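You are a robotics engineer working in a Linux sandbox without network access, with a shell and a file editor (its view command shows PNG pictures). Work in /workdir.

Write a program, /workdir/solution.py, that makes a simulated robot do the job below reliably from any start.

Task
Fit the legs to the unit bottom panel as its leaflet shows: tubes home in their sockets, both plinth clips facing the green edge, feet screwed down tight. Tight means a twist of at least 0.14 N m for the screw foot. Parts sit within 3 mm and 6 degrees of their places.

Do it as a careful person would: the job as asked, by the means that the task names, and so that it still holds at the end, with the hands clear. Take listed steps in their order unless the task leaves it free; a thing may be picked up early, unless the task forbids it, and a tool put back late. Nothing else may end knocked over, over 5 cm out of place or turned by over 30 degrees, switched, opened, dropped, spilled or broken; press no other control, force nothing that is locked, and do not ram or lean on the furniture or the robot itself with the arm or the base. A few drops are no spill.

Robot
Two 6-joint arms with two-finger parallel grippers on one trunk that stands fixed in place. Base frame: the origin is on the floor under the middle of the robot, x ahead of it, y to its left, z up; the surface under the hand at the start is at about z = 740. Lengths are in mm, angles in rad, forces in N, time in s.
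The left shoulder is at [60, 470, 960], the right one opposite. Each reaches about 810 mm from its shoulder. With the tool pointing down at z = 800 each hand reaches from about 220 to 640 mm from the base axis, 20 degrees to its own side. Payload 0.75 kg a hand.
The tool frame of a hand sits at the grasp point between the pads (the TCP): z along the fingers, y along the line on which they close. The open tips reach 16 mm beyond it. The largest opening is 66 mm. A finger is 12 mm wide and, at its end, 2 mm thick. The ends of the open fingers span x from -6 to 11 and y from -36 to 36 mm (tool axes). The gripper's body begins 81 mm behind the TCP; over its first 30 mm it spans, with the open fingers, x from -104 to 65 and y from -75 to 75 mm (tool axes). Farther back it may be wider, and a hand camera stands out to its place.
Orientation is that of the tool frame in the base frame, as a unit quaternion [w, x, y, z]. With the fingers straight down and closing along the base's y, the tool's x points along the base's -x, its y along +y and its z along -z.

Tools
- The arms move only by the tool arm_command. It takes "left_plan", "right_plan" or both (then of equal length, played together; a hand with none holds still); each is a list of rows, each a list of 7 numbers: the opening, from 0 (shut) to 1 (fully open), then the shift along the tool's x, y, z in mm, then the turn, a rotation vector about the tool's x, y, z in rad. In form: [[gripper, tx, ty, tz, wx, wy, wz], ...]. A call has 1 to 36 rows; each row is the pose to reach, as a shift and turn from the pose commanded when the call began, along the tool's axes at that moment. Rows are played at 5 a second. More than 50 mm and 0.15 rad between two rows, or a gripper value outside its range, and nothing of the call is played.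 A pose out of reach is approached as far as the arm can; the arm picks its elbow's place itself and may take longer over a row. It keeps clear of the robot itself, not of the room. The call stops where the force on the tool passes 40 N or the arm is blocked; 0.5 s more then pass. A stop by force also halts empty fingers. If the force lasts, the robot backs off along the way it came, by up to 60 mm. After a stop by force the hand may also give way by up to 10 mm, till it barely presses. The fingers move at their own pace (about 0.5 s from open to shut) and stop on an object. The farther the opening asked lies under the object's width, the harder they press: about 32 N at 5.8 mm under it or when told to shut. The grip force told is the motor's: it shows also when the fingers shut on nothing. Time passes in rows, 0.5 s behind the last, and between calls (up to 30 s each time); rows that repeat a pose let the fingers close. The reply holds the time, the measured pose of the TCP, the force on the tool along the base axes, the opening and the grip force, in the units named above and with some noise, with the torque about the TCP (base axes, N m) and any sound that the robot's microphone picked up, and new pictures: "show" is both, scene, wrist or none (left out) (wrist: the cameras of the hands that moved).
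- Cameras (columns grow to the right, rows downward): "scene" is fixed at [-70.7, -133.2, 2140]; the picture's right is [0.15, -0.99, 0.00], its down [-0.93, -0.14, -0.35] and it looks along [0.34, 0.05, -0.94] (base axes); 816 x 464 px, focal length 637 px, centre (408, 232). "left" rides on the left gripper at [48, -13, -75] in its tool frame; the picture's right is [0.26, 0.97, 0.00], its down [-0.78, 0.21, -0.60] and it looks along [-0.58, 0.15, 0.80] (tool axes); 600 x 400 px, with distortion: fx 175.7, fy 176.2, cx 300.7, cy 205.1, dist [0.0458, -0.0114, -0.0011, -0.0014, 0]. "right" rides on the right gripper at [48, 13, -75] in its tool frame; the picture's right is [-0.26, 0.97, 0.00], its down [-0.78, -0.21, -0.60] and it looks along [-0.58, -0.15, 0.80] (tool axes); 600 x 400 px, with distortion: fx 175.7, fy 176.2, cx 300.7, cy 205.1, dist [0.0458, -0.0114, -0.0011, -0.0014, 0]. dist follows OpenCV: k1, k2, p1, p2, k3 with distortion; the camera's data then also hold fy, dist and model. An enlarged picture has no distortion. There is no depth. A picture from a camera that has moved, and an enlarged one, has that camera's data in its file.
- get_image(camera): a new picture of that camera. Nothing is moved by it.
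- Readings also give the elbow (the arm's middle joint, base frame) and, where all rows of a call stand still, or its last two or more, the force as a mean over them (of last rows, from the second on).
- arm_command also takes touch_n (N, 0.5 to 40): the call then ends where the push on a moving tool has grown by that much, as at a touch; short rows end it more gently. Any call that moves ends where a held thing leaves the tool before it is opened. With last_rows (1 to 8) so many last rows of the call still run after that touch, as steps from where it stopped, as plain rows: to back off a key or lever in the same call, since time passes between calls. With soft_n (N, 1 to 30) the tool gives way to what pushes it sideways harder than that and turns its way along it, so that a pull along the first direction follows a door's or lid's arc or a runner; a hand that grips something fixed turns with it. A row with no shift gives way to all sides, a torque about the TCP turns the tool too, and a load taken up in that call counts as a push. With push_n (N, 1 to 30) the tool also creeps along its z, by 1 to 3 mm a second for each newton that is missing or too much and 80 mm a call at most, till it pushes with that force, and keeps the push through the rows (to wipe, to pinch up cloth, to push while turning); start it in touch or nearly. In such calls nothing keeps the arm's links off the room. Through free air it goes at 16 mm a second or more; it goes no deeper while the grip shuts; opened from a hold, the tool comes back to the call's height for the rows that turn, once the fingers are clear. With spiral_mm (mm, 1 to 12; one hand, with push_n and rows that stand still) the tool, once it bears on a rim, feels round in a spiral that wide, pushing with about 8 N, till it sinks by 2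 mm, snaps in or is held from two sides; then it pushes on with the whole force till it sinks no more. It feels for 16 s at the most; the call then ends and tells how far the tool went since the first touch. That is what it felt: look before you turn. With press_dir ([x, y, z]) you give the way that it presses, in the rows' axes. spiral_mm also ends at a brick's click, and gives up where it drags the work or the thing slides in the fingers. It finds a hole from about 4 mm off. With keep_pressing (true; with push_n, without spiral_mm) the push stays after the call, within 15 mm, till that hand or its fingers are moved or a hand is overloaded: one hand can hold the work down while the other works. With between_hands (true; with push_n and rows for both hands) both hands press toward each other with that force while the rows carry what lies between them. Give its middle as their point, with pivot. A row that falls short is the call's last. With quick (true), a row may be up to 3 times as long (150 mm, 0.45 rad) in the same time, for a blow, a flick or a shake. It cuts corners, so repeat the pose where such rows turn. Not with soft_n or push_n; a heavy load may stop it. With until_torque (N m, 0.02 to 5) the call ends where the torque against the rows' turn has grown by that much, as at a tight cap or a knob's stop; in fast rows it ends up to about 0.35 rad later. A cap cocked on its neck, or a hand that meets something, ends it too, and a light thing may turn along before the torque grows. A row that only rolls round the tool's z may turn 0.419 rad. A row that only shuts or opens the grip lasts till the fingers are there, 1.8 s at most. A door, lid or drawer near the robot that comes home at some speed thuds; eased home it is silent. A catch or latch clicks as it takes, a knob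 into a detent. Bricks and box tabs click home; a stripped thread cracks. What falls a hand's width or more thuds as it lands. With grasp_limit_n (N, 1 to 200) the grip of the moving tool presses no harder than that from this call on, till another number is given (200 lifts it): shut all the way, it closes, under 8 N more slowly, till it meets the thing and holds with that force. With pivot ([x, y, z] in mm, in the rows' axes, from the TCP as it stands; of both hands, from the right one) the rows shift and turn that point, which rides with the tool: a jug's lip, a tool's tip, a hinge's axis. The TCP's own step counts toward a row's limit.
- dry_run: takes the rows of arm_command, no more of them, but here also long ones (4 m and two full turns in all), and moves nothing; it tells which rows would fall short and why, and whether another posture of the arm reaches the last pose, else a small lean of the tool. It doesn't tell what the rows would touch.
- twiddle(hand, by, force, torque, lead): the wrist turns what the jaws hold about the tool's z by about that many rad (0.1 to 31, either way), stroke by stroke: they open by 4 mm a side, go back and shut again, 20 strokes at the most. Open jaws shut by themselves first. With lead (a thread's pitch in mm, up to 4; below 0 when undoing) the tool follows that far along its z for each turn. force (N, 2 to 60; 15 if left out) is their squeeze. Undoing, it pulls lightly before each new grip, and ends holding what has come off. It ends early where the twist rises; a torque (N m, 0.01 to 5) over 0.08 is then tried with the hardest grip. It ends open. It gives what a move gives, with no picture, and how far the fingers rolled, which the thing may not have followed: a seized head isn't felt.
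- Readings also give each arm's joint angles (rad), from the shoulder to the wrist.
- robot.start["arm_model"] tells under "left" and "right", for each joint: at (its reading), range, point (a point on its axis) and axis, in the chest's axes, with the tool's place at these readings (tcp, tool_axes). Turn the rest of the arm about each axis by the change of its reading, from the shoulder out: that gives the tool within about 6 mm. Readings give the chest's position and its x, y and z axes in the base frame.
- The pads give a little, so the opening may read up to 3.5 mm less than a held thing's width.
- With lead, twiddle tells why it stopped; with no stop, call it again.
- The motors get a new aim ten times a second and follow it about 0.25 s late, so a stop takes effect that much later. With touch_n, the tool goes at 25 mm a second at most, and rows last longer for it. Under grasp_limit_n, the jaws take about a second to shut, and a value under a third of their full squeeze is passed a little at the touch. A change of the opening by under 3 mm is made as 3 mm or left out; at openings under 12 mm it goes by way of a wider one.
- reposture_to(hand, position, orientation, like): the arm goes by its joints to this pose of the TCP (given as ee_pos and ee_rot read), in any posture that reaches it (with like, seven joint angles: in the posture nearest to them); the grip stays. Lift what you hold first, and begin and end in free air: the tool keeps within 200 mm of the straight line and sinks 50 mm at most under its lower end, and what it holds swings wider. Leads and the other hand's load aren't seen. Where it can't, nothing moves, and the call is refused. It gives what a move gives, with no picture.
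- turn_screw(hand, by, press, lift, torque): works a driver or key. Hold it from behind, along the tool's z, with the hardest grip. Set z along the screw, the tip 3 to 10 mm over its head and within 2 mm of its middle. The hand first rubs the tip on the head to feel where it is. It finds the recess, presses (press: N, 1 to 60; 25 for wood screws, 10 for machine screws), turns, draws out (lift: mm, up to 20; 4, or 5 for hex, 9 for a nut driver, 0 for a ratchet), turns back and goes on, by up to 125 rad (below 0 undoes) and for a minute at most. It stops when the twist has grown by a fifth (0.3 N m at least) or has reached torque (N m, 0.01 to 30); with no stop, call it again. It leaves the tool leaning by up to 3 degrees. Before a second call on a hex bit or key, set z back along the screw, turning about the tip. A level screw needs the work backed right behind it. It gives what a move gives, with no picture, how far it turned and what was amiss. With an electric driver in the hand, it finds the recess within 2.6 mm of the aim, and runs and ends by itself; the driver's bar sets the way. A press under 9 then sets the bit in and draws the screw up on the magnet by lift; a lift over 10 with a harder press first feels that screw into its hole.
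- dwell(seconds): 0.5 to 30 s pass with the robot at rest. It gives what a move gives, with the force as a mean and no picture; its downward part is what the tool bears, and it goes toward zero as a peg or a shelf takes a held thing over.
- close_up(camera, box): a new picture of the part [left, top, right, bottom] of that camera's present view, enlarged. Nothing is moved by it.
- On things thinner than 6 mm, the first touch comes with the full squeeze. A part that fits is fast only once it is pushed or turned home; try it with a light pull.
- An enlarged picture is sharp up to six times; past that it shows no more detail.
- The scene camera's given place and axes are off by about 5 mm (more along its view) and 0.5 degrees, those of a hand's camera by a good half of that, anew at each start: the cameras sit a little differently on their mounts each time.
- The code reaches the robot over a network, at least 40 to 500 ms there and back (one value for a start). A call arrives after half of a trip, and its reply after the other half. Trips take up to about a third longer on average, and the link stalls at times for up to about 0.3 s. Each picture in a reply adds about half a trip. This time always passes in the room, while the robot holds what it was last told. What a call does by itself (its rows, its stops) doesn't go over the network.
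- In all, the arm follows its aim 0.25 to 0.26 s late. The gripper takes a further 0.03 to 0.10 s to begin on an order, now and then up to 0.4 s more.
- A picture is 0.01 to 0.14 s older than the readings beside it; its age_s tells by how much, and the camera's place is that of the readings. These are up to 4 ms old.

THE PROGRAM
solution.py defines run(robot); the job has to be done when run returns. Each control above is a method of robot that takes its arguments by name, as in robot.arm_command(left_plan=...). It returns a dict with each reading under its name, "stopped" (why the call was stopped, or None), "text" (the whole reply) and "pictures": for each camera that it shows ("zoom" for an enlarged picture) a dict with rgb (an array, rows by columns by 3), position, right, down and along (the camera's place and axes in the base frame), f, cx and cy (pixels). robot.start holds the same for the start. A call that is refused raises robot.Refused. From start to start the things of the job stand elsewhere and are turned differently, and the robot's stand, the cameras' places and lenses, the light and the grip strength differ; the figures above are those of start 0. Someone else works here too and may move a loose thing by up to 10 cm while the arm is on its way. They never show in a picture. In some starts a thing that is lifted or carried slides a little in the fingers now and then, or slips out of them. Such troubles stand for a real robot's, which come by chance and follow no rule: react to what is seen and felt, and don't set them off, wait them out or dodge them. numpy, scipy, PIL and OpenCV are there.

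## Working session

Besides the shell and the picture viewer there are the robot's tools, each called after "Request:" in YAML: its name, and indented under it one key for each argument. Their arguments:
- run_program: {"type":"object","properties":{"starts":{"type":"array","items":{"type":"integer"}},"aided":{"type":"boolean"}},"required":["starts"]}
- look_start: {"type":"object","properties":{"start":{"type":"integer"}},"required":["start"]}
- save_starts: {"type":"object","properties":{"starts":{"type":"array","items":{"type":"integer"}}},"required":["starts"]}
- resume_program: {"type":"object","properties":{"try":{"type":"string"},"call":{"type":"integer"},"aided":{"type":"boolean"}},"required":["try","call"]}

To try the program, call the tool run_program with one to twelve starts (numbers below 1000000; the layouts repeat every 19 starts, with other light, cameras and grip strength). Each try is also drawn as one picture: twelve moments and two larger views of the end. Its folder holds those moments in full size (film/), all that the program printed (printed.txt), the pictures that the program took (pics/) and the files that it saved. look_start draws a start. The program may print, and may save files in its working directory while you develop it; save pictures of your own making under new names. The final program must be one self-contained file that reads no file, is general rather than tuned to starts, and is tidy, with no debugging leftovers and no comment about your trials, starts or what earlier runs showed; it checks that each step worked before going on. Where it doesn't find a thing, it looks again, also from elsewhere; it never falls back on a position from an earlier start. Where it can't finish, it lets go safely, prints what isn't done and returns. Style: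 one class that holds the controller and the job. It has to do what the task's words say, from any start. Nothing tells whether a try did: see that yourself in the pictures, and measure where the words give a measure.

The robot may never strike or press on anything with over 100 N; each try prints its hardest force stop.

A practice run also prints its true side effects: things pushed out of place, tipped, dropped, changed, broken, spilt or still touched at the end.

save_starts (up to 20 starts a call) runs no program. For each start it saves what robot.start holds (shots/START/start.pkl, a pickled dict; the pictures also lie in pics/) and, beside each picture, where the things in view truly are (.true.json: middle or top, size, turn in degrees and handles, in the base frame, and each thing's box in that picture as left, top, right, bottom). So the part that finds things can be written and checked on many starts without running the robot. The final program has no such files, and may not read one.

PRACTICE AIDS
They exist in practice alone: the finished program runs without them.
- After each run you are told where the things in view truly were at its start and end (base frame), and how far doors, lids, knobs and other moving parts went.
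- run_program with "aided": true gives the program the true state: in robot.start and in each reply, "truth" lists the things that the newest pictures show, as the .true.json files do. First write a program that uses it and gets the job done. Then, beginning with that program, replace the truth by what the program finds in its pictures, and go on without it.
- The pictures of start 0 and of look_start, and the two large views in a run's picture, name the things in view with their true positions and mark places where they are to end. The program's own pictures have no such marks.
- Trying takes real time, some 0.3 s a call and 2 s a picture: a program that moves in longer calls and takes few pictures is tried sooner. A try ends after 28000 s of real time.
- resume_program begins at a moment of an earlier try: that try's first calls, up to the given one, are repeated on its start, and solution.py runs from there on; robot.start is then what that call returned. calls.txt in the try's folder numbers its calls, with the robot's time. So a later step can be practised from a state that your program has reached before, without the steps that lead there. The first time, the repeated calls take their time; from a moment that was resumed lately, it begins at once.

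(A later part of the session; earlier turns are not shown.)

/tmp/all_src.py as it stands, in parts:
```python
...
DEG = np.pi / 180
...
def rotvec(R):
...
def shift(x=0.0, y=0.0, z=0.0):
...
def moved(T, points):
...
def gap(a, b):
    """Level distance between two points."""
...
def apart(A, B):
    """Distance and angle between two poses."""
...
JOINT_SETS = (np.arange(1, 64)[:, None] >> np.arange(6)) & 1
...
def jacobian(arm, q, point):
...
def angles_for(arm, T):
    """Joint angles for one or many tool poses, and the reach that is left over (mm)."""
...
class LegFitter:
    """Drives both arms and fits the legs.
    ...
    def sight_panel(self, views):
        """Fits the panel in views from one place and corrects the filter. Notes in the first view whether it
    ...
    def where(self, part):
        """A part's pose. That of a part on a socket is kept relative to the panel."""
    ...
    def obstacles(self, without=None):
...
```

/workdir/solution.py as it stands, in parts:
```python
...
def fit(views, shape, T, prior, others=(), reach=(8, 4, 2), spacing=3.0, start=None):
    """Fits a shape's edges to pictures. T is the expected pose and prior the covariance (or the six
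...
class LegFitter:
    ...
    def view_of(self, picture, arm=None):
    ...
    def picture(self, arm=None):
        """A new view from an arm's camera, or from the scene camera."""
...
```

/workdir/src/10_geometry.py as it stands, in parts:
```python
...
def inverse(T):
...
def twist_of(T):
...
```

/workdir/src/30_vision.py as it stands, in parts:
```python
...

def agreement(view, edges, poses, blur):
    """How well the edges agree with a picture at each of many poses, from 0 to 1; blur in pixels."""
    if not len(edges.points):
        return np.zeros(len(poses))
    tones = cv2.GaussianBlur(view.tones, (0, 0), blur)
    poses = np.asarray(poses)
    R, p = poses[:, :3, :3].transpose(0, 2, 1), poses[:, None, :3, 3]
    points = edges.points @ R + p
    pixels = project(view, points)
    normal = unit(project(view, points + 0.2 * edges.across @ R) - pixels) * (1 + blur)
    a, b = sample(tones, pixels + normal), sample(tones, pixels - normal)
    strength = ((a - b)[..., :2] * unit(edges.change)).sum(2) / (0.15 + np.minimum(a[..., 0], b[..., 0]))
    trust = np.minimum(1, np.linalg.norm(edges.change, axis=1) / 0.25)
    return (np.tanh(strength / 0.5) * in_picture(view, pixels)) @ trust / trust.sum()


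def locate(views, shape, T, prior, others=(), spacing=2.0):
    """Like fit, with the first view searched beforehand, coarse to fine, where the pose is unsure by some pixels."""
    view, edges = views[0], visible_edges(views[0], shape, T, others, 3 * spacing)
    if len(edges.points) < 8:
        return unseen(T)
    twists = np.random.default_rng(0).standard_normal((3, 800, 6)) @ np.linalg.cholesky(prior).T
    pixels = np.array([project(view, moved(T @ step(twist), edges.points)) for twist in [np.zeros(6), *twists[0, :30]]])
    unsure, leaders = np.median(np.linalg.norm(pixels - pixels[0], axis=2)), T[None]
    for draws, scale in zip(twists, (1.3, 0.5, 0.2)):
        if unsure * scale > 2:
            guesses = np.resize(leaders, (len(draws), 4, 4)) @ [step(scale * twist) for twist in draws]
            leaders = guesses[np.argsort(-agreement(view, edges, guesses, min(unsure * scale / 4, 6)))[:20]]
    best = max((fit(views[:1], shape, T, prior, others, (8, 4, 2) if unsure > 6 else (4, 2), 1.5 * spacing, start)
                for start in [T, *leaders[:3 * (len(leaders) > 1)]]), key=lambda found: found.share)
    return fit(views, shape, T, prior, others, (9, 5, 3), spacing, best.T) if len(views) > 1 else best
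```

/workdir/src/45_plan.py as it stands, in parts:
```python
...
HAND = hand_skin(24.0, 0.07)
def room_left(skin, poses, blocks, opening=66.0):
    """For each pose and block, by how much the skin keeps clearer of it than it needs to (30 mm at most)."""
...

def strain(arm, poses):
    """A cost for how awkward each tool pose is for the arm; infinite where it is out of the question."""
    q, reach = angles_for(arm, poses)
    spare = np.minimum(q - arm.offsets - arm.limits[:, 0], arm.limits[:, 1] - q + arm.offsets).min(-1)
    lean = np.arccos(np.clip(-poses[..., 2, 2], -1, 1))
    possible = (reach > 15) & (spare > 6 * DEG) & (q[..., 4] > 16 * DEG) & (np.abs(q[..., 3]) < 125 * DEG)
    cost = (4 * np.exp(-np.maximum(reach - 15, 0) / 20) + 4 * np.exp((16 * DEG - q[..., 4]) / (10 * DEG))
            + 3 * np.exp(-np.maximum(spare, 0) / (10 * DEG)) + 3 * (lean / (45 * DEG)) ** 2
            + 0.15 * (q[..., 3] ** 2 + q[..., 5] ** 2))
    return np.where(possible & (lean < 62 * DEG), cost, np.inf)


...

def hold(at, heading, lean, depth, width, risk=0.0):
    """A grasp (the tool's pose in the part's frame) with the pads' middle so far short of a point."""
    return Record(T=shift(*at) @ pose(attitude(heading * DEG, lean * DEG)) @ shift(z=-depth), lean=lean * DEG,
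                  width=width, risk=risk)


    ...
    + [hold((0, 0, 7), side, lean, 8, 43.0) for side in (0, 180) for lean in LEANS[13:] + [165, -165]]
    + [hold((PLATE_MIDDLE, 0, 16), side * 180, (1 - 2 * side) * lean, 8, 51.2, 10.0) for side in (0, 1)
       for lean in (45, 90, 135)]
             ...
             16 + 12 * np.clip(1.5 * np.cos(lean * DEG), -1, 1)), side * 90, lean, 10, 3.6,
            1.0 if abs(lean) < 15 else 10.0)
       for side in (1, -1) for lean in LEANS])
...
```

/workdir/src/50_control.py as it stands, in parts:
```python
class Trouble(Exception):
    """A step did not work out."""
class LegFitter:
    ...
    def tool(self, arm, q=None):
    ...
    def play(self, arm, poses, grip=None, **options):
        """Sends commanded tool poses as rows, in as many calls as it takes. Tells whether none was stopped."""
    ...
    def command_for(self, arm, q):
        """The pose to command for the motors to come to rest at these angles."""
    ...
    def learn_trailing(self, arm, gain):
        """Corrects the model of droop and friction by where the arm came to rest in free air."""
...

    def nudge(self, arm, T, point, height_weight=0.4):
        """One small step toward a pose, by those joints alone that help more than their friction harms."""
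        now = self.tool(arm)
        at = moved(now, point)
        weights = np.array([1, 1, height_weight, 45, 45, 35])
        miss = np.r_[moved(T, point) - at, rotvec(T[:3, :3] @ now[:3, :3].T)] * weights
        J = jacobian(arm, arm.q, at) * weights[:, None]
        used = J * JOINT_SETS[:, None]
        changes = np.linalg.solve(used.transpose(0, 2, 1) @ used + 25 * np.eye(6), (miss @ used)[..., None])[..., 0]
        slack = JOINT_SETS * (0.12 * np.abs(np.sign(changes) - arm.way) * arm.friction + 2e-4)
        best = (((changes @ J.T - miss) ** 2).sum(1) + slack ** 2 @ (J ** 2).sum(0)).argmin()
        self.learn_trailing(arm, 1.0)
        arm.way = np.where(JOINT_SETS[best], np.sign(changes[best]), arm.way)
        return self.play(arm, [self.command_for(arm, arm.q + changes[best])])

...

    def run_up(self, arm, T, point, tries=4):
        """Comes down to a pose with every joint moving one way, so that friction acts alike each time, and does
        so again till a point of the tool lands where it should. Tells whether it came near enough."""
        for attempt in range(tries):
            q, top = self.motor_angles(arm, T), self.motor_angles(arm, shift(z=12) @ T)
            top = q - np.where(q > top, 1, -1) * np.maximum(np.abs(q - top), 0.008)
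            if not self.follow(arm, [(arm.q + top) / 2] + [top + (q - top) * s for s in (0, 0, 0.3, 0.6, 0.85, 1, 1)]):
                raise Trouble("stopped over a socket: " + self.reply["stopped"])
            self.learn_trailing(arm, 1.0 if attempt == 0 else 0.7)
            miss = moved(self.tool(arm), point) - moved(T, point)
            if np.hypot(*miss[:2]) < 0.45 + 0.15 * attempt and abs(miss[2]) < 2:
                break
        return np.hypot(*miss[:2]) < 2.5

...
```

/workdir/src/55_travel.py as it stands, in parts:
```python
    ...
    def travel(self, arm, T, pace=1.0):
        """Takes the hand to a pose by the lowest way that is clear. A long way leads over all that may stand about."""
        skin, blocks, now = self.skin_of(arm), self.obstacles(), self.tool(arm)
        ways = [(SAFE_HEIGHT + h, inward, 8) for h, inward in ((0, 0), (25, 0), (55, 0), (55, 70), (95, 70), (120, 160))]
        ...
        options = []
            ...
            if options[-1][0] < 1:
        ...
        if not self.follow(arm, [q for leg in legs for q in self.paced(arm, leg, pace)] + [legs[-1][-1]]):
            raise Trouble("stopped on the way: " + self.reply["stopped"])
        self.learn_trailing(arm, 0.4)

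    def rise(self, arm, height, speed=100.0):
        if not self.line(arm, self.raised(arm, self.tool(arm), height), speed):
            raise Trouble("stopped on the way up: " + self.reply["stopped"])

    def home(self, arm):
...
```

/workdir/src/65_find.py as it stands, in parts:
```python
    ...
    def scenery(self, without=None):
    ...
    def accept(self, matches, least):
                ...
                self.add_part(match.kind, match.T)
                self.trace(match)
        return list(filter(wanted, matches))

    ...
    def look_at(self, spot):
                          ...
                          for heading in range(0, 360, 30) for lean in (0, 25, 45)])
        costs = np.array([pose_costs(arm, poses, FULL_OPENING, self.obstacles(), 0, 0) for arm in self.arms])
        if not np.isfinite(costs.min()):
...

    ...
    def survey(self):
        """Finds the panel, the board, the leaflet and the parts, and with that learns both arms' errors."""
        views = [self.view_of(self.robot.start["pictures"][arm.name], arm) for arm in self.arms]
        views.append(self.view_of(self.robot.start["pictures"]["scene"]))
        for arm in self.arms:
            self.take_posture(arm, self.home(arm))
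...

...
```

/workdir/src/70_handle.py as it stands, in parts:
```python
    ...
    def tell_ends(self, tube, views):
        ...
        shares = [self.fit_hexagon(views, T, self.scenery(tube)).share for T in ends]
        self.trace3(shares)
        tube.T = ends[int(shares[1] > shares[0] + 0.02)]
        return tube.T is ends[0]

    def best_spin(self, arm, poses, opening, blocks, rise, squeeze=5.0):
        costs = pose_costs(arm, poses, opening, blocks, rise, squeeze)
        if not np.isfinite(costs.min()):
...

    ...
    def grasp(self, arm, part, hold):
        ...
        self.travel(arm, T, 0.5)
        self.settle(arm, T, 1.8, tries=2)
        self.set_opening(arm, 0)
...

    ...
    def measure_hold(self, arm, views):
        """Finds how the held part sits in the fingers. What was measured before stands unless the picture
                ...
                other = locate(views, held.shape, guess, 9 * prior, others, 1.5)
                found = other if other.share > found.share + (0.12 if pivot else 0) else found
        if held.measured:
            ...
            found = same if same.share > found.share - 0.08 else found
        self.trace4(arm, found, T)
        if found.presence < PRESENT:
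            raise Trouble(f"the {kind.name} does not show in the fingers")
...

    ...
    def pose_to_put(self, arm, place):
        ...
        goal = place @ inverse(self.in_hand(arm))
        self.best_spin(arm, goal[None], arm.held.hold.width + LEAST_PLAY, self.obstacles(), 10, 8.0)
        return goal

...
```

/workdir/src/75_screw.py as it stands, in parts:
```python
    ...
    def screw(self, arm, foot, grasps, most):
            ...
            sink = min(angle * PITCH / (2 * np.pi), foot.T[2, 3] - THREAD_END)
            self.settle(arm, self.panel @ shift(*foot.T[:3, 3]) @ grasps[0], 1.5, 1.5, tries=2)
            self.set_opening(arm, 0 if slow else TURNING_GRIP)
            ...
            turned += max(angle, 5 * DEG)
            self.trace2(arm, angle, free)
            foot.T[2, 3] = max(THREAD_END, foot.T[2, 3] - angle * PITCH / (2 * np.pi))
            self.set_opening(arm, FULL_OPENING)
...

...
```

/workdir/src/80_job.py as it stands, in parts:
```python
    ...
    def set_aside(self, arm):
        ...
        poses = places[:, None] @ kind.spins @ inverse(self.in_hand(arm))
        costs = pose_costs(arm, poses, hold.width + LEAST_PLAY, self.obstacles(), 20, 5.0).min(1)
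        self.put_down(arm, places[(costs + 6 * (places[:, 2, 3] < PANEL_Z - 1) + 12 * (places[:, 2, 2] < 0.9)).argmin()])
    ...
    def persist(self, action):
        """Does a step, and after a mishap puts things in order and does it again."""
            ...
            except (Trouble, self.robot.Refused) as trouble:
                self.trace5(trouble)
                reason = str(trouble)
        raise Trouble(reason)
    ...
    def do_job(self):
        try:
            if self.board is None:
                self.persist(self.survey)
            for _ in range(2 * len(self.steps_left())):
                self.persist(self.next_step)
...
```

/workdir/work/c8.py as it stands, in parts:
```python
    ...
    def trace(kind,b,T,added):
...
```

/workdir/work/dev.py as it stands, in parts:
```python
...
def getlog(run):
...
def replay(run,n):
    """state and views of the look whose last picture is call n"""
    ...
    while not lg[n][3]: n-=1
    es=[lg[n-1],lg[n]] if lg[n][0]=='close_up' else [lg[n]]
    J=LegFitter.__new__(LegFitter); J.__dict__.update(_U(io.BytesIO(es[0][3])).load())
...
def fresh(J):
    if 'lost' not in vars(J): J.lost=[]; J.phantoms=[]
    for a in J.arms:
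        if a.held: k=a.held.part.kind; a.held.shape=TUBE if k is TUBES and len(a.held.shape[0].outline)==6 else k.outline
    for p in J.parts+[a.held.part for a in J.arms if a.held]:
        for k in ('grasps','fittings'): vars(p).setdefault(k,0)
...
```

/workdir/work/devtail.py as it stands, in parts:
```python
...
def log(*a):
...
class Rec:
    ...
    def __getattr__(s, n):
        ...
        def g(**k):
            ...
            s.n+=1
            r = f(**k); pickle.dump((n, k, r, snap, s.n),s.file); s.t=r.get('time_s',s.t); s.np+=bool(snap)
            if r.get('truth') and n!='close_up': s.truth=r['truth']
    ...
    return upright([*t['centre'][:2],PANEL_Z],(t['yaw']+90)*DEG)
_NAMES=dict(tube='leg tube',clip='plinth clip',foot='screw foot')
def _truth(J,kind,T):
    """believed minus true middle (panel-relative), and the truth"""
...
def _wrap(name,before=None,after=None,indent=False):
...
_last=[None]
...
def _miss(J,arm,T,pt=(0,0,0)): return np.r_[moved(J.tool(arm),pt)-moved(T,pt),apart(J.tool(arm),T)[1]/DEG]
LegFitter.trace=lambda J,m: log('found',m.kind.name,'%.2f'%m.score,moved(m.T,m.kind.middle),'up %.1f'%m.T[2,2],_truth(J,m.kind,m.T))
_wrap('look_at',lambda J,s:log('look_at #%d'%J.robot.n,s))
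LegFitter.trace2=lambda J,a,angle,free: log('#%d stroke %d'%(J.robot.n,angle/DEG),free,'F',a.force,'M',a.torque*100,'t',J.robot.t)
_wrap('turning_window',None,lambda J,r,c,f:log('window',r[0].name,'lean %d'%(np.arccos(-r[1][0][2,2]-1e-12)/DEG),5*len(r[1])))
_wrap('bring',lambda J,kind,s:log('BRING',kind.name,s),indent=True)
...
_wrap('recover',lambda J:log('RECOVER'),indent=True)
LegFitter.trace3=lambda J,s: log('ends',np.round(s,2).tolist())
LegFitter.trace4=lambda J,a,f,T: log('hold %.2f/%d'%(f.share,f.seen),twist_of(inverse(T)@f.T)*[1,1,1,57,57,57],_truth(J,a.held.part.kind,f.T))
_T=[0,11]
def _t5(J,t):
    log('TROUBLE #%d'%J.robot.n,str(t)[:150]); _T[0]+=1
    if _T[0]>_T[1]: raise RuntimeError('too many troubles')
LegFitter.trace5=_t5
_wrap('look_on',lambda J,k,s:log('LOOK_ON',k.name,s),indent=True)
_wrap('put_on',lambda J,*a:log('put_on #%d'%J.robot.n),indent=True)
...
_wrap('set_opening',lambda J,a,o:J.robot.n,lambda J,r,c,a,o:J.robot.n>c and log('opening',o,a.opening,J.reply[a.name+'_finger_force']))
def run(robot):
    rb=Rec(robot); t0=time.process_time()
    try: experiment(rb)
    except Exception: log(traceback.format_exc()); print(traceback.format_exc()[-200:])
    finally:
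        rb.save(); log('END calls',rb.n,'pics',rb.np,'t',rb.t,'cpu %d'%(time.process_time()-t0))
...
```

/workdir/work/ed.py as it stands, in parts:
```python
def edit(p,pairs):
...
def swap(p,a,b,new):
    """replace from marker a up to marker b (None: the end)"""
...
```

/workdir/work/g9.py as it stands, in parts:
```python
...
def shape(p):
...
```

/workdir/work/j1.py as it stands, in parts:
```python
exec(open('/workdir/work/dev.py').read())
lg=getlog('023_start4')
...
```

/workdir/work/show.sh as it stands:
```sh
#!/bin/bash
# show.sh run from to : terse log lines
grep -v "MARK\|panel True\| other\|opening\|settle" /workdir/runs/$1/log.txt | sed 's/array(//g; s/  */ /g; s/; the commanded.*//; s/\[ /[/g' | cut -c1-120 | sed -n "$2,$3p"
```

```bash
cd /workdir; python3 - <<'E'
exec(open('work/ed.py').read())
edit('src/45_plan.py',[("8, 51.2, 10.0) for side","8, 51.2, 14.0) for side"),("< 15 else 10.0)","< 15 else 14.0)")])
swap('src/50_control.py',"    def nudge(self","        used = J * JOINT_SETS",'''    def nudge(self, arm, T):
        """One small step toward a pose, by those joints alone that help more than their friction harms."""
        now, weights = self.tool(arm), np.array([1, 1, 0.4, 45, 45, 35])
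        miss = np.r_[T[:3, 3] - now[:3, 3], rotvec(T[:3, :3] @ now[:3, :3].T)] * weights
        J = jacobian(arm, arm.q, now[:3, 3]) * weights[:, None]
''')
swap('src/50_control.py',"        return self.play(arm, [self.command_for(arm, arm.q + changes[best])])","    def run_up(",'''        if not self.play(arm, [self.command_for(arm, arm.q + changes[best])]):
            raise Trouble("stopped near a part: " + self.reply["stopped"])

    def settle(self, arm, T, level, height):
        """Brings the tool to within so many mm of a pose, as far as two small steps do that."""
        for steps_left in (2, 1, 0):
            now = self.tool(arm)
            aside, above, angle = gap(now[:3, 3], T[:3, 3]), abs(now[2, 3] - T[2, 3]), apart(now, T)[1]
            if max(aside, above / 2) > (30 if steps_left else 8) or angle > 0.25:
                raise Trouble("the hand does not get to its place")
            if not steps_left or (aside < level and above < height and angle < 0.02):
                return
            self.nudge(arm, T)

''')
edit('src/70_handle.py',[("self.settle(arm, T, 1.8, tries=2)","self.settle(arm, T, 1.8, 2.0)")])
edit('src/75_screw.py',[("grasps[0], 1.5, 1.5, tries=2)","grasps[0], 1.5, 1.5)")])
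edit('src/55_travel.py',[("""            raise Trouble("stopped on the way: " + self.reply["stopped"])
        self.learn_trailing(arm, 0.4)
""","""            raise Trouble("stopped on the way: " + self.reply["stopped"])
        distance, angle = apart(self.tool(arm), T)
        astray = distance > 50 or angle > 0.3
        self.learn_trailing(arm, 1.0 if astray else 0.4)
        if astray:
            raise Trouble("the hand does not get to its place")
""")])
E
grep -n "_wrap('settle'" work/devtail.py | cut -c1-60; work/par.sh work/c1.py $(seq 0 18) > /tmp/c1_after.txt 2>&1;  python3 - <<'E'
import re
for l in open('/tmp/c1_after.txt'): print(l.split()[0], l[l.index(' c'):l.index(' f')], end=' |')
E
work/show.sh 023_start11 1 400 | grep -n -B7 -A3 TROUBLE | cut -c1-120 | head -60
```

```text
103:_wrap('settle',lambda J,a,T,*x,**k:(J.robot.n,_miss(J,a,
0  c1:L10p[26]>(-90,0)>R0 c0:L0[7] |1  c1:L0[7] c0:L0[9] |2  c1:L0[7] c0:L0[10] |3  c1:L10p[26]>(-90,0)>R0 c0:L0[7] |4  c0:L0p[27]>(0,0)>R10 c1:L0[9] |5  c1:L10[11] c0:L0[11] |6  c1:L10p[30]>(-90,0)>R10 c0:L0[7] |7  c1:L0p[30]>(-90,0)>R10 c0:L0[7] |8  c1:L0p[27]>(-90,0)>R0 c0:L0[7] |9  c1:L10p[29]>(-90,0)>R10 c0:L0[7] |10  c1:L10p[29]>(-90,0)>R0 c0:L0[9] |11  c1:L10p[29]>(-90,0)>R0 c0:L0[8] |12  c1:L10p[25]>(-90,0)>R0 c0:L0[9] |13  c1:L90[50]>(90,370 ly)>L-30>(-45,0)>L0 c0:L0[10] |14  c1:L20[15] c0:L0[9] |15  c1:L-20[10] c0:L0[7] |16  c1:L-20[12] c0:L0[6] |17  c1:L0p[31]>(-90,0)>R20 c0:L0[7] |18  c1:L20[12] c0:L0[11] |105-BRING foot 2
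106- plan ('right', 'lean 59 w 52', 'cost 17.6', [588.8, -412.3, 770.6]), '->', 2, None)
107- #211 panel False 0.81 0.86/370 [-0.5 -0.5 -0.4 -0. 0. 1.7]
108- refit foot 0.62 0.74/336 [0. -1.5 0.1 2.2 -0. -0. ] err[-3.5 -1.5 -0.3] tilt 1/0
109- #218 panel False 0.99 0.99/113 [-1.8 -1.8 -0.7 0.8 1.4 -0. ]
110- hold 0.79/242 [-0.1 -0.2 0.1 -2. 0.4 0. ] err[-3.2 -0.6 0.2] tilt 0/0
111- put_on #218
112:TROUBLE #218 no room for the hand
113-RECOVER
114- put_down #221
115- #224 panel False 0.00 0.00/0 [0. 0. 0. 0. 0. 0.]
116- hold 0.79/245 [-0. -0.1 -0.2 -0. 0. 0. ] err[-2.9 -1.8 0.1] tilt 84/84
117- #230 panel False 0.00 0.00/0 [0. 0. 0. 0. 0. 0.]
118- refit foot 0.26 0.33/315 [3.2 -2.5 -4.6 1.6 0.8 0. ] err[-0.7 -11.6 6.1] tilt 84/61
119- refit foot 0.33 0.42/291 [4.2 6.7 -9.5 1.7 1.6 0. ] err[-0.7 -11.6 6.1] tilt 84/61
120:TROUBLE #230 a foot is not where it was
121-RECOVER
122-BRING foot 2
123- LOOK_ON foot 2
--
186- #413 STOPPED stopped in row 5 (left hand): the torque grew by the amount asked
187- #413 stroke 6 False F [4.9 -5. 3. ] M [2. 32. 22.] t 878.3
188- refit foot 0.74 0.81/299 [0.9 0.1 -0.9 -0.2 -0.3 -0. ] err[-1.3 0.4 -0.5] tilt 0/0
189-thread 0.0 left -0.5
190-BRING foot 3
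191- plan ('right', 'lean 20 w 52', 'cost 4.0', [573.4, -248.7, 771.4]), '->', 3, None)
192- refit foot 0.81 0.91/334 [0.6 0.3 0.5 0.9 0.8 0. ] err[-0.2 0.5 -0.2] tilt 2/5
193:TROUBLE #426 the fingers missed a foot
194-RECOVER
195-BRING foot 3
196- LOOK_ON foot 3
--
198- SEARCH [0, 1, 0]
199- look_at #432 [574.3 -248.7 771.8]
200- found foot 0.68 [594.8 -303.5 767.4] up 0.5 err[-0.5 0.1 -0.6] tilt 60/61
201- plan ('right', 'lean 29 w 52', 'cost 9.3', [594.8, -303.5, 767.4]), '->', 3, None)
202- #439 panel False 0.98 1.00/59 [0.7 0.1 0.1 0. -0. -0. ]
203- refit foot 0.94 0.97/309 [-1.2 0.3 0.8 -0.2 0.1 -0. ] err[-0.2 0. 0.8] tilt 60/61
204- #442 STOPPED stopped in row 3 (right hand): the held thing left the tool
205:TROUBLE #442 stopped on the way up: stopped in row 3 (right hand): the held thing left the tool
206-RECOVER
207-BRING foot 3
208- LOOK_ON foot 3
```

```bash
cd /workdir; python3 - <<'E'
exec(open('work/ed.py').read())
swap('src/45_plan.py',"def strain(arm","def hold(at",'''def strain(arm, poses, leeway):
    """A cost for how awkward each tool pose is for the arm; infinite where it is out of the question."""
    q, reach = angles_for(arm, poses)
    spare = np.minimum(q - arm.offsets - arm.limits[:, 0], arm.limits[:, 1] - q + arm.offsets).min(-1) / DEG
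    lean, bend = np.arccos(np.clip(-poses[..., 2, 2], -1, 1)) / DEG, q[..., 4] / DEG
    excess = np.max([15 - reach, 2 * (6 - spare), 16 - bend, np.abs(q[..., 3]) / DEG - 125, lean - 62], 0)
    cost = (4 * np.exp(-np.maximum(reach - 15, 0) / 20) + 4 * np.exp((16 - bend) / 10)
            + 3 * np.exp(-np.maximum(spare, 0) / 10) + 3 * (lean / 45) ** 2 + 0.15 * (q[..., 3] ** 2 + q[..., 5] ** 2))
    return np.where(excess < leeway, cost, np.inf)


def pose_costs(arm, poses, opening, blocks, rise, leeway=0.0):
    """The costs of tool poses with level jaws that are come to from so far straight above. The limits that
    hold for planning may be overstepped by a leeway, in mm and degrees."""
    every, opening = poses.reshape(-1, 4, 4), np.broadcast_to(opening, poses.shape[:-2]).ravel()
    cost = np.full(len(every), np.inf)
    down = np.flatnonzero((every[:, 2, 2] < -0.37) & (np.abs(every[:, 2, 1]) < 0.3))
    cost[down] = np.maximum(strain(arm, every[down], leeway), strain(arm, shift(z=rise) @ every[down], leeway))
    left = np.flatnonzero(np.isfinite(cost))
    if len(left):
        room = room_left(HAND, every[left], blocks, opening[left])
        crowding = (4 * np.exp(-room / 5) + 8 * np.maximum(-room, 0)).sum(1)
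        cost[left] += np.where(room.min(1) > -2.5 - leeway, crowding, np.inf)
    return cost.reshape(poses.shape[:-2])


''')
edit('src/65_find.py',[("self.obstacles(), 0, 0) for arm","self.obstacles(), 0, -2.5) for arm")])
edit('src/70_handle.py',[("rise, squeeze=5.0):\n        costs = pose_costs(arm, poses, opening, blocks, rise, squeeze)","rise, leeway=3.5):\n        costs = pose_costs(arm, poses, opening, blocks, rise, leeway)"),
("self.obstacles(), 10, 8.0)","self.obstacles(), 10, 5.5)"),
("other if other.share > found.share + (0.12 if pivot else 0) else found","other if evidence(other) > evidence(found) + (36 if pivot else 0) else found")])
edit('src/80_job.py',[("self.obstacles(), 20, 5.0).min(1)","self.obstacles(), 20, 2.5).min(1)")])
edit('src/30_vision.py',[("def agreement(view",'''def evidence(found):
    """How many more edge points a fit has found than chance would give."""
    return (found.share - 0.35) * found.seen


def agreement(view'''),
("if len(leaders) > 1)]]), key=lambda found: found.share)" if False else "(len(leaders) > 1)]]), key=lambda found: found.share)","(len(leaders) > 1)]]), key=evidence)")])
edit('work/dev.py',[("    for a in J.arms:\n        if a.held: k=","    for a in J.arms:\n        a.offsets=J.state[a.states][J.OFFSETS]\n        if a.held: k=")])
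E
grep -n "strain(\|squeeze" src/*.py | cut -c1-120
cat > work/h7.py <<'E'
exec(open('/workdir/work/dev.py').read())
NM=dict(tube='leg tube',clip='plinth clip',foot='screw foot')
for run in sys.argv[1:]:
    lg=getlog(run); res=[]
    for n in sorted(lg):
        if lg[n][0]!='close_up': continue
        J,arm,views=replay(run,n)
        if arm is None or not arm.held or not J.truth: continue
        kind=arm.held.part.kind; J.sight_panel(views); out=[None]
        LegFitter.trace4=lambda J,a,f,T: out.__setitem__(0,f)
        try: J.measure_hold(arm,views); tr=''
        except Trouble as t: tr='T'
        f=out[0]
        if f is None: continue
        ts=[t for t in J.truth if t['name']==NM[kind.name]]
        if not ts: continue
        c=moved(f.T,kind.middle); t=min(ts,key=lambda t:np.linalg.norm(t['centre']-c)); e=np.linalg.norm(c-t['centre']); dt=abs(np.arccos(min(1,f.T[2,2]))/DEG-t['tilt'])
        if e>8 or dt>5 or tr or f.share<0.6: res.append('#%d %s %.2f/%d e%.0f t%.0f%s'%(n,kind.name,f.share,f.seen,e,dt,tr))
    print(run,*res,sep='; ',flush=True)
E
time work/par.sh work/h7.py $(cd runs; ls -d 023_*)
```

```text
src/45_plan.py:68:def strain(arm, poses, leeway):
src/45_plan.py:85:    cost[down] = np.maximum(strain(arm, every[down], leeway), strain(arm, shift(z=rise) @ every[down],
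023_start0; #136 clip 0.60/210 e23 t8; #167 clip 0.53/671 e5 t1
023_start1
023_start11
023_start12; #294 foot 0.89/302 e9 t0; #476 foot 0.62/347 e6 t5
023_start13; #115 clip 0.52/608 e5 t1; #118 clip 0.49/636 e5 t1
023_start14; #118 clip 0.56/216 e8 t1; #124 clip 0.75/94 e21 t60; #132 clip 0.82/68 e24 t89; #162 clip 0.65/258 e10 t4; #183 clip 0.71/368 e8 t0; #186 clip 0.71/369 e9 t1; #197 clip 0.76/371 e8 t0; #219 clip 0.89/500 e9 t1
023_start17; #169 clip 0.85/733 e8 t0
023_start18; #29 tube 0.81/257 e8 t0; #171 clip 0.82/636 e10 t0
023_start2
023_start4
023_start5; #149 clip 0.77/678 e9 t1; #265 foot 0.87/304 e9 t0
023_start7; #60 tube 0.96/303 e8 t1; #164 clip 0.74/242 e10 t4; #187 clip 0.77/747 e8 t1; #207 foot 0.79/320 e9 t2; #313 foot 0.71/309 e11 t2; #417 foot 0.72/308 e10 t0; #509 foot 0.81/373 e9 t0
real	1m25.892s
user	2m19.239s
sys	0m1.720s
```

```bash
cd /workdir; cat work/h5.py; python3 work/h5.py $(cd runs; ls -d 023_*) 2>&1 | cut -c1-200 | head -40
```

```text
# truth of clips/tubes/feet relative to panel over time
exec(open('/workdir/work/dev.py').read())
run=sys.argv[1]; lg=getlog(run); S={0:[],1:[]}; last={}
for n,e in lg.items():
    th=e[2].get('truth')
    if not th or not any(t['name']=='unit bottom panel' for t in th): continue
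    P=true_panel(th)
    for t in th:
        p=moved(inverse(P),t['centre']); s=int(np.argmin([gap(p,s) for s in SOCKETS]))
        if t['name']=='plinth clip' and gap(p,SOCKETS[s])<16 and p[2]<50 and s<2:
            y=wrap(t['yaw']+90-bearing(P[:3,0])/DEG,360)
            if not S[s] or abs(S[s][-1][1]-y)>1.5: S[s].append((n,round(y)))
            last[s]=round(y)
print(run,S,last)
023_start0 {0: [(199, 0), (340, 2)], 1: [(176, 0), (471, 3), (511, 1)]} {1: 1, 0: 1}
```

```bash
cd /workdir; for r in $(cd runs; ls -d 022_* 023_* | sort -V); do python3 work/h5.py $r 2>&1 | cut -c1-150; done
```

```text
022_start2 {0: [(151, 1)], 1: [(129, 1)]} {1: 0, 0: 2}
022_start3 {0: [(190, 1), (300, -2), (313, 0)], 1: [(165, 0), (166, -2)]} {1: -1, 0: 0}
022_start4 {0: [(224, -1), (463, -3)], 1: [(250, -1)]} {0: -3, 1: -1}
022_start5 {0: [(167, 0), (290, -2)], 1: [(147, -1)]} {1: -1, 0: -1}
022_start6 {0: [(239, 0)], 1: [(172, 0), (588, 2)]} {1: 2, 0: 0}
022_start8 {0: [(188, -1), (277, 2)], 1: [(165, -1), (478, 1)]} {1: 2, 0: 3}
022_start9 {0: [(210, 1), (211, 3)], 1: [(186, 0), (568, 3)]} {1: 2, 0: 3}
022_start10 {0: [(205, 0), (344, 2)], 1: [(182, 0), (518, 2)]} {1: 1, 0: 3}
022_start11 {0: [], 1: [(309, 0)]} {1: 0}
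022_start12 {0: [(207, 0)], 1: [(183, 0), (185, 2)]} {1: 3, 0: 0}
022_start15 {0: [(194, 0)], 1: [(174, -2)]} {1: -2, 0: 0}
022_start16 {0: [(167, 1)], 1: [(146, 0)]} {1: 0, 0: 1}
023_start0 {0: [(199, 0), (340, 2)], 1: [(176, 0), (471, 3), (511, 1)]} {1: 1, 0: 1}
023_start1 {0: [(178, -1)], 1: [(155, 0), (483, -2)]} {1: -2, 0: -1}
023_start2 {0: [(148, 1), (281, 3)], 1: [(126, 1)]} {1: 1, 0: 3}
023_start4 {0: [(149, 1)], 1: [(177, -1), (200, -3), (244, -5)]} {0: 1, 1: -4}
023_start5 {0: [(175, 0), (314, 2)], 1: [(154, -1), (458, 1)]} {1: 2, 0: 1}
023_start7 {0: [(193, 0), (384, 2)], 1: [(169, 0)]} {1: 1, 0: 1}
023_start11 {0: [(183, 3), (203, 0), (204, 2)], 1: [(160, 0)]} {1: 0, 0: 2}
023_start12 {0: [(190, 0), (347, 2)], 1: [(166, -1), (167, 1)]} {1: 1, 0: 1}
023_start13 {0: [(163, 0), (165, -2), (302, 1), (309, -1)], 1: [(143, 0), (454, 2)]} {1: 2, 0: 0}
023_start14 {0: [(226, -1), (564, -3)], 1: [(169, -3), (202, -1), (458, 1)]} {1: 2, 0: -2}
023_start17 {0: [(176, 0)], 1: [(153, 0), (530, 3), (531, 1)]} {1: 1, 0: 0}
023_start18 {0: [(179, -1), (316, 1)], 1: [(148, -1), (432, 1)]} {1: 1, 0: 1}
```

```bash
cd /workdir; python3 - <<'E'
exec(open('work/ed.py').read())
edit('src/65_find.py',[("                self.trace(match)\n",""),
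("""        views = [self.view_of(self.robot.start["pictures"][arm.name], arm) for arm in self.arms]
        views.append(self.view_of(self.robot.start["pictures"]["scene"]))
""","""        views = [self.picture(arm) for arm in (*self.arms, None)]
""")])
edit('src/70_handle.py',[("        self.trace3(shares)\n",""),("        self.trace4(arm, found, T)\n","")])
edit('src/75_screw.py',[("            self.trace2(arm, angle, free)\n","")])
edit('src/80_job.py',[("                self.trace5(trouble)\n",""),("""            if self.board is None:
                self.persist(self.survey)
""","            self.persist(self.survey)\n")])
open('src/80_job.py','a').write('''

def run(robot):
    LegFitter(robot).do_job()
''')
s=open('src/10_geometry.py').read()
open('src/10_geometry.py','w').write('''"""Fits four legs to a unit's bottom panel: tubes into the sockets, clips onto the two tubes at the green edge,
then the feet, screwed down tight.

All things are found by fitting the edges of their shapes to the cameras' pictures. Lengths are in mm, angles in
rad, and a pose is a 4 x 4 matrix, in the base frame unless something else is said.
"""

'''+s)
edit('work/devtail.py',[
("LegFitter.trace=lambda J,m: log('found',m.kind.name,'%.2f'%m.score,moved(m.T,m.kind.middle),'up %.1f'%m.T[2,2],_truth(J,m.kind,m.T))\n",
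"""def _acc(J,r,c,ms,least):
    for p in J.parts[c:]: log('found',p.kind.name,'%.2f'%[m.score for m in ms if getattr(m,'T',None) is p.T][0],moved(p.T,p.kind.middle),'up %.1f'%p.T[2,2],_truth(J,p.kind,p.T))
_wrap('accept',lambda J,*a:len(J.parts),_acc)
"""),
("LegFitter.trace2=lambda J,a,angle,free: log('#%d stroke %d'%(J.robot.n,angle/DEG),free,'F',a.force,'M',a.torque*100,'t',J.robot.t)\n",
"_wrap('swing',lambda J,a,*x,**k:a.q[5],lambda J,r,c,a,f,g,angle,*x,**k:k and log('#%d stroke %d of %d'%(J.robot.n,(a.q[5]-c)/DEG,angle/DEG),r,'F',a.force,'M',a.torque*100,'t',J.robot.t))\n"),
("LegFitter.trace3=lambda J,s: log('ends',np.round(s,2).tolist())\n","_wrap('tell_ends',None,lambda J,r,*a:log('ends',r))\n"),
("LegFitter.trace4=lambda J,a,f,T: log('hold %.2f/%d'%(f.share,f.seen),twist_of(inverse(T)@f.T)*[1,1,1,57,57,57],_truth(J,a.held.part.kind,f.T))\n",
"""def _hold(J,r,c,a,v):
    T=v[0].T@a.held.from_camera; f=fit(v,a.held.shape,T,np.full(6,1e-3),J.scenery(a.held.part),(3,),1.5) if 0 else _last[0]
    log('hold %.2f/%d'%(f.share,f.seen),twist_of(inverse(c)@a.held.from_camera)*[1,1,1,57,57,57],_truth(J,a.held.part.kind,T))
_wrap('measure_hold',lambda J,a,v:a.held.from_camera,_hold)
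"""),
("""def _t5(J,t):
    log('TROUBLE #%d'%J.robot.n,str(t)[:150]); _T[0]+=1
    if _T[0]>_T[1]: raise RuntimeError('too many troubles')
LegFitter.trace5=_t5
""","""_RB=[None]
def _t5(t,m):
    log('TROUBLE #%d'%_RB[0].n,str(m)[:150]); _T[0]+=1
    if _T[0]>_T[1]: raise RuntimeError('too many troubles')
Trouble.__init__=_t5
"""),
("""            r = f(**k); pickle""","""            try: r = f(**k)
            except s.Refused as e: log('TROUBLE REFUSED #%d'%s.n,n,str(e)[:150]); raise
            pickle"""),
("rb=Rec(robot); t0","rb=_RB[0]=Rec(robot); t0"),
])
E
cat work/x3.py; sed -i 's/_T=\[0,11\]/_T=[0,16]/' work/devtail.py; cat > work/final.sh <<'E'
#!/bin/bash
cd /workdir; cat src/[0-8]*.py > solution.py; python3 -m py_compile solution.py
E
chmod +x work/final.sh; work/final.sh; python3 -m pyflakes solution.py 2>&1 | head; awk 'length>120' solution.py | wc -l; cat src/20_shapes.py
```

```text
def experiment(rb):
    J,_=rb.restore(MARK); J.do_job()
python3.13: No module named pyflakes
20

# ---------------------------------------------------------------- shapes of the parts

def polygon(radius, corners, middle=(0, 0)):
    a = np.arange(corners) * 2 * np.pi / corners
    return np.c_[np.cos(a), np.sin(a)] * radius + middle


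def rectangle(x0, x1, y0, y1):
    return np.array([[x0, y0], [x1, y0], [x1, y1], [x0, y1]], float)


def sides(outline):
    """Outward normals and offsets of a convex outline that runs anticlockwise."""
    d = np.roll(outline, -1, 0) - outline
    n = unit(np.c_[d[:, 1], -d[:, 0]])
    return n, (n * outline).sum(1)


def prism(outline, z0, z1, top, side, mark=None, radius=None, bevel=0.0):
    """A convex upright solid with the tones of faces that look up and sideways. mark is (outline, tone, depth) of a patch or a hole in
    its top. A round one may have a bevel round its top."""
    n, offset = sides(outline)
    middle = np.r_[outline.mean(0), (z0 + z1) / 2]
    planes = [np.c_[n, 0 * offset, offset], [[0, 0, -1, -z0], [0, 0, 1, z1]]]
    rings = [(outline, z0), (outline, z1 - bevel)] + ([(mark[0], z1 - mark[2])] if mark else [])
    if bevel:
        planes.insert(0, np.c_[n, 1 + 0 * offset, offset + z1 - bevel])
        rings.append((outline - bevel * unit(outline - middle[:2]), z1))
    planes = np.vstack(planes)
    facing = np.vstack([np.c_[n, 0 * offset]] * (len(planes) // len(n)) + [[-UP, UP]])
    return Record(outline=outline, z0=z0, z1=z1, top=top, side=side, mark=mark, radius=radius, rings=rings,
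                  normals=planes[:, :3], offsets=planes[:, 3], facing=facing, middle=middle,
                  bound=np.hypot(np.linalg.norm(outline - middle[:2], axis=1).max(), (z1 - z0) / 2))


def cylinder(radius, z0, z1, top, side, mark=None, middle=(0, 0), bevel=0.0):
    return prism(polygon(radius, 32, middle), z0, z1, top, side, mark, radius, bevel)


# A tone is what a face is expected to look like: (brightness, warmth of colour).
HOLE, BLACK, BLACK_TOP = (0.0, 0.0), (0.12, 0.0), (0.2, 0.0)
GREY, GREY_TOP = (0.27, 0.0), (0.52, 0.0)
WHITE, WHITE_TOP, GREEN = (0.66, 0.0), (1.0, 0.0), (0.4, 0.0)
WOOD, TABLE = (0.55, 0.35), (0.5, 0.15)

TABLE_Z, BOARD_Z, PANEL_Z = 740.0, 749.0, 767.0
SOCKETS = np.array([[-75.0, 105.0], [-75.0, -105.0], [75.0, 105.0], [75.0, -105.0]])  # green edge first
COLLAR_TOP, SOCKET_FLOOR = 30.0, 8.0  # over the panel's face
THREAD_START, THREAD_END, PITCH = 90.0, 78.0, 3.0  # where a foot's stem ends, over the panel's face
TUBE_LENGTH, TUBE_RADIUS, HEX_LENGTH = 96.0, 17.0, 22.0
FOOT_HEIGHT, FOOT_RADIUS, STEM_LENGTH = 44.0, 26.1, 30.0
CLIP_HEIGHT, RING_HEIGHT, RING_RADIUS, PLATE_MIDDLE = 32.0, 19.0, 21.5, -32.6


def panel_shape(marked=True):
    """Origin in the middle of the top face, x away from the green edge."""
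    solids = [prism(rectangle(-125, 125, -150, 150), -18, 0, WHITE_TOP, (0.55, 0.2),
                    (rectangle(-126, -117, -150, 150), GREEN, 0) if marked else None)]
    for x, y in SOCKETS:
        solids.append(prism(rectangle(x - 30, x + 30, y - 30, y + 30), 0, 8, BLACK_TOP, BLACK))
        solids.append(cylinder(23, 8, COLLAR_TOP, BLACK_TOP, BLACK, (polygon(17.5, 6, (x, y)), HOLE, 0), (x, y)))
    return solids


def tube_shape(with_hex=True):
    """Origin at the hexagonal end, with a corner of it along x."""
    end = (prism(polygon(17, 6), 1, HEX_LENGTH, BLACK, BLACK) if with_hex
           else cylinder(15.8, 1, HEX_LENGTH, BLACK, BLACK))
    bore = (polygon(10.75, 32), HOLE, 1.5)
    return [end, cylinder(TUBE_RADIUS, HEX_LENGTH, TUBE_LENGTH, BLACK_TOP, BLACK, bore, bevel=0.4)]


def foot_shape():
    """Origin at the end of the stem."""
    return [cylinder(10, 2, STEM_LENGTH, GREY_TOP, BLACK),
            cylinder(FOOT_RADIUS, STEM_LENGTH, FOOT_HEIGHT, GREY_TOP, GREY, bevel=1.1)]


def clip_shape():
    """Origin under the middle of the ring, x from the plate toward the ring's mouth."""
    solids = [prism(rectangle(PLATE_MIDDLE - 1.8, PLATE_MIDDLE + 1.8, -25.6, 25.6), 0, CLIP_HEIGHT, WHITE_TOP, WHITE),
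              prism(rectangle(PLATE_MIDDLE + 1.2, -19, -7.8, 7.8), 0, RING_HEIGHT, WHITE_TOP, WHITE)]
    inner = np.linspace(48, 312, 14)
    outer = np.r_[39, inner[1:-1], 321]
    for k in range(13):
        piece = [flat(inner[k] * DEG) * 17.5, flat(outer[k] * DEG) * RING_RADIUS,
                 flat(outer[k + 1] * DEG) * RING_RADIUS, flat(inner[k + 1] * DEG) * 17.5]
        solids.append(prism(np.array(piece)[:, :2], 0, RING_HEIGHT, WHITE_TOP, WHITE))
    return solids


def finger_shape(side):
    """A hull round one finger, with the origin in its pad."""
    corners = np.array([[k * x, side * y, z] for k in (-1, 1) for x, y, z in
                        [(7.5, -0.5, 17), (7.5, 3, 17), (19, -0.5, -36), (19, 20, -32), (30, -0.5, -54),
                         (30, 27, -54), (30, -0.5, -85), (30, 27, -85)]])
    planes = np.unique(ConvexHull(corners).equations.round(5), axis=0)
    return [Record(normals=planes[:, :3], offsets=-planes[:, 3], facing=planes[:, :3], top=BLACK, side=BLACK, mark=None,
                   middle=np.array([0, side * 12, -40.0]), bound=62)]


FINGERS = {side: finger_shape(side) for side in (-1, 1)}
PANEL, PLAIN_PANEL, TUBE, ROUND_TUBE = panel_shape(), panel_shape(False), tube_shape(), tube_shape(False)
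FOOT, CLIP = foot_shape(), clip_shape()
BOARD = [prism(rectangle(-150, 150, -420, 420), -9, 0, WOOD, WOOD),
         prism(rectangle(-48, 105, 192, 336), 0, 20, WOOD, WOOD),
         prism(rectangle(-87, 73, -345, -195), 0, 28, WOOD, WOOD)]
LEAFLET_LEAN = 28.7 * DEG
LEAFLET = [prism(rectangle(-1, 1, -208, 208), 0, 302, WHITE, WHITE)]
SURROUNDINGS = [prism(rectangle(-500, 1500, -1500, 1500), 0, TABLE_Z, TABLE, TABLE),
                prism(rectangle(-500, 180, -600, 600), 0, 810, BLACK, BLACK),
                *(cylinder(115, 0, 1020, BLACK, BLACK, middle=(60, y)) for y in (-470, 470))]


def cast(things, eye, rays):
    """Distance, tone and number of the first of the (shape, pose) things that each ray meets."""
    depth = np.full(len(rays), np.inf)
    tone = np.tile(WOOD, (len(rays), 1))
    owner = np.full(len(rays), -1)
    for number, (shape, T) in enumerate(things):
        origin, d = moved(inverse(T), eye), rays @ T[:3, :3]
        for s in shape:
            to = s.middle - origin
            along = d @ to
            near = np.flatnonzero((to @ to - along ** 2 < s.bound ** 2) & (along > -s.bound))
            if not len(near):
                continue
            slope = d[near] @ s.normals.T
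            t = (s.offsets - s.normals @ origin) / np.where(np.abs(slope) < 1e-9, 1e-9, slope)
            entering = np.where(slope <= -1e-9, t, -np.inf)
            first, face = entering.max(1), entering.argmax(1)
            hit = (first < np.where(slope > -1e-9, t, np.inf).min(1)) & (first > 0) & (first < depth[near])
            k, on_top = near[hit], face[hit] == len(s.normals) - 1
            depth[k], owner[k] = first[hit], number
            tone[k] = s.side + np.outer((s.facing @ T[2, :3]).clip(0, 1)[face[hit]], np.subtract(s.top, s.side))
            if s.mark is not None:
                n, offset = sides(s.mark[0])
                spot = (origin + d[k] * (depth[k] + s.mark[2] / np.maximum(-d[k, 2], 0.05))[:, None])[:, :2]
                tone[k[on_top & (spot @ n.T < offset).all(1)]] = s.mark[1]
    return depth, tone, owner


def edge_points(shape, eye, spacing):
    """Points and directions along all creases, marks and contours of a shape seen from eye."""
    lines = []
    for s in shape:
        for outline, z in s.rings:
            a = np.c_[outline, np.full(len(outline), z)]
            lines.append(np.stack([a, np.roll(a, -1, 0)], 1))
        posts = s.outline
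        if s.radius:
            to = eye[:2] - s.middle[:2]
            half = np.arccos(min(1.0, s.radius / max(np.linalg.norm(to), 1e-6)))
            posts = np.array([s.middle[:2] + s.radius * flat(bearing(to) + k * half)[:2] for k in (-1, 1)])
        lines.append(np.stack([np.c_[posts, np.full(len(posts), z)] for z in (s.z0, s.z1)], 1))
    lines = np.concatenate(lines)
    d = lines[:, 1] - lines[:, 0]
    count = np.maximum(1, np.round(np.linalg.norm(d, axis=1) / spacing)).astype(int)
    k = np.repeat(np.arange(len(lines)), count)
    share = (np.arange(len(k)) - np.repeat(np.cumsum(count) - count, count) + 0.5) / count[k]
    return lines[k, 0] + d[k] * share[:, None], unit(d[k])
```

```bash
cd /workdir; grep -n '.\{121,\}' src/*.py | cut -c1-175; python3 - <<'E'
import ast,re,collections
s=open('/workdir/solution.py').read(); t=ast.parse(s)
names=collections.Counter(re.findall(r'[A-Za-z_]\w*',s))
defs=set()
for n in ast.walk(t):
    if isinstance(n,(ast.FunctionDef,ast.ClassDef)): defs.add(n.name)
    if isinstance(n,ast.Name) and isinstance(n.ctx,ast.Store): defs.add(n.id)
    if isinstance(n,ast.Attribute) and isinstance(n.ctx,ast.Store): defs.add(n.attr)
    if isinstance(n,ast.keyword) and n.arg: defs.add(n.arg)
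print([d for d in defs if names[d]==1])
for f in ast.walk(t):
    if isinstance(f,ast.FunctionDef):
        loads={n.id for n in ast.walk(f) if isinstance(n,ast.Name) and isinstance(n.ctx,ast.Load)}
        st={n.id for n in ast.walk(f) if isinstance(n,ast.Name) and isinstance(n.ctx,ast.Store)}|{a.arg for a in f.args.args}
        u=st-loads-{'_','self'}
        if u: print(f.name,u)
E
grep -n "\.force\|\.torque\|\.hand\b" src/*.py | cut -c1-100 | head
```

```text
src/20_shapes.py:21:    """A convex upright solid with the tones of faces that look up and sideways. mark is (outline, tone, depth) of a patch or a hole in
src/30_vision.py:13:                  centre=np.array([picture["cx"], picture["cy"]]), dist=np.array(picture["dist"]) if "dist" in picture else None,
src/35_search.py:28:    x, y, yaw = (a.ravel() for a in np.meshgrid(*(np.arange(-(n // d), n // d + 1) * d for n, d in zip(spans, strides))))
src/35_search.py:75:        values, seen = values_at(view, log_colours(view, 0.7)[2], free, panel[None], pairs.reshape(-1, 3) * [sign, 1, 1])
src/35_search.py:95:        T = best_match(views, images, grid_about(T, spans, strides), moved(pose(rot([0, LEAFLET_LEAN - 90 * DEG, 0])), pairs))[0]
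src/55_travel.py:38:        along = np.cumsum([0] + [np.max(np.divide(apart(A, B), (44, 0.135))) / pace + 1e-6 for A, B in zip(poses, poses[1:])])
src/55_travel.py:46:        ways = [(SAFE_HEIGHT + h, inward, 8) for h, inward in ((0, 0), (25, 0), (55, 0), (55, 70), (95, 70), (120, 160))]
src/55_travel.py:52:            poses = np.array([self.tool(arm, q) for q in [arm.q] + [q for leg in legs for q in self.paced(arm, leg, 0.4)]])
src/60_route.py:15:        return blocks + [b for part in self.parts if part is not without for b in bulk(part.kind.hull, self.where(part))]
src/60_route.py:41:                turned = np.array([spot @ upright([0, 0, 0], k * 20 * DEG) @ rest for k in range(1 if round_about else 18)])
src/60_route.py:66:                options, places = np.vstack([options, self.hold_costs(kind, spare, self.obstacles()).min(3)]), places + spare
src/65_find.py:38:        blocks = [b for part in self.parts for b in bulk(part.kind.hull, self.where(part))] + bulk(PANEL[1:], self.panel)
src/65_find.py:78:                    matches += [self.identify(views, images, kind, at, rest) for at in spots if not self.taken(at + 15 * UP)]
src/65_find.py:102:        clear = cast(self.part_shapes(part) + [(PANEL[1:], self.panel)] + view.screens, eye, unit(points - eye))[0] > distance
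src/65_find.py:108:        gone = [part for part in loose if self.in_plain_sight(view, part) and self.refit(part, [view]).presence < ABSENT]
src/65_find.py:129:        return self.look(arm, [pose(attitude(arm.side * heading * DEG, lean * DEG), self.panel[:3, 3] + [x, arm.side * y, z])
src/70_handle.py:24:        if all(self.refit(part, views, k * mm, k * height).presence < (ABSENT if part.done else PRESENT) for k in (1, 2.5)):
src/70_handle.py:108:        best = max((fit(views, TUBE, T @ upright([0, 0, 0], a * DEG), prior, others, (10, 5, 3), 1.5) for a in (0, 20, -20)),
src/70_handle.py:202:        spin = self.carry(arm, self.seat_of(kind, socket), kind.spins[::4] if kind is TUBES else kind.spins, kind.stroke + 20)
src/80_job.py:10:        self.put_down(arm, places[(costs + 6 * (places[:, 2, 3] < PANEL_Z - 1) + 12 * (places[:, 2, 2] < 0.9)).argmin()])
['keepdims', '__init__', 'borderMode', 'touch_n', 'until_torque', 'orientation', 'force']
find_panel {'attempt'}
persist {'attempt'}
bring {'attempt'}
src/40_arm.py:32:    return (pose(R6, wrist + arm.hand * R6[:, 2]), np.array([arm.shoulder, arm.shou
src/40_arm.py:44:    w = T[..., :3, 3] - arm.hand * R[..., 2] - arm.shoulder
src/50_control.py:42:            arm.opening, arm.force = reply[arm.name + "_opening"], np.array(rep
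src/50_control.py:43:            arm.torque, arm.offsets = np.array(reply[arm.name + "_wrist_torque"
src/55_travel.py:8:        toward = unit((arm.shoulder - moved(T, [0, 0, -arm.hand])) * [1, 1, 0])
```

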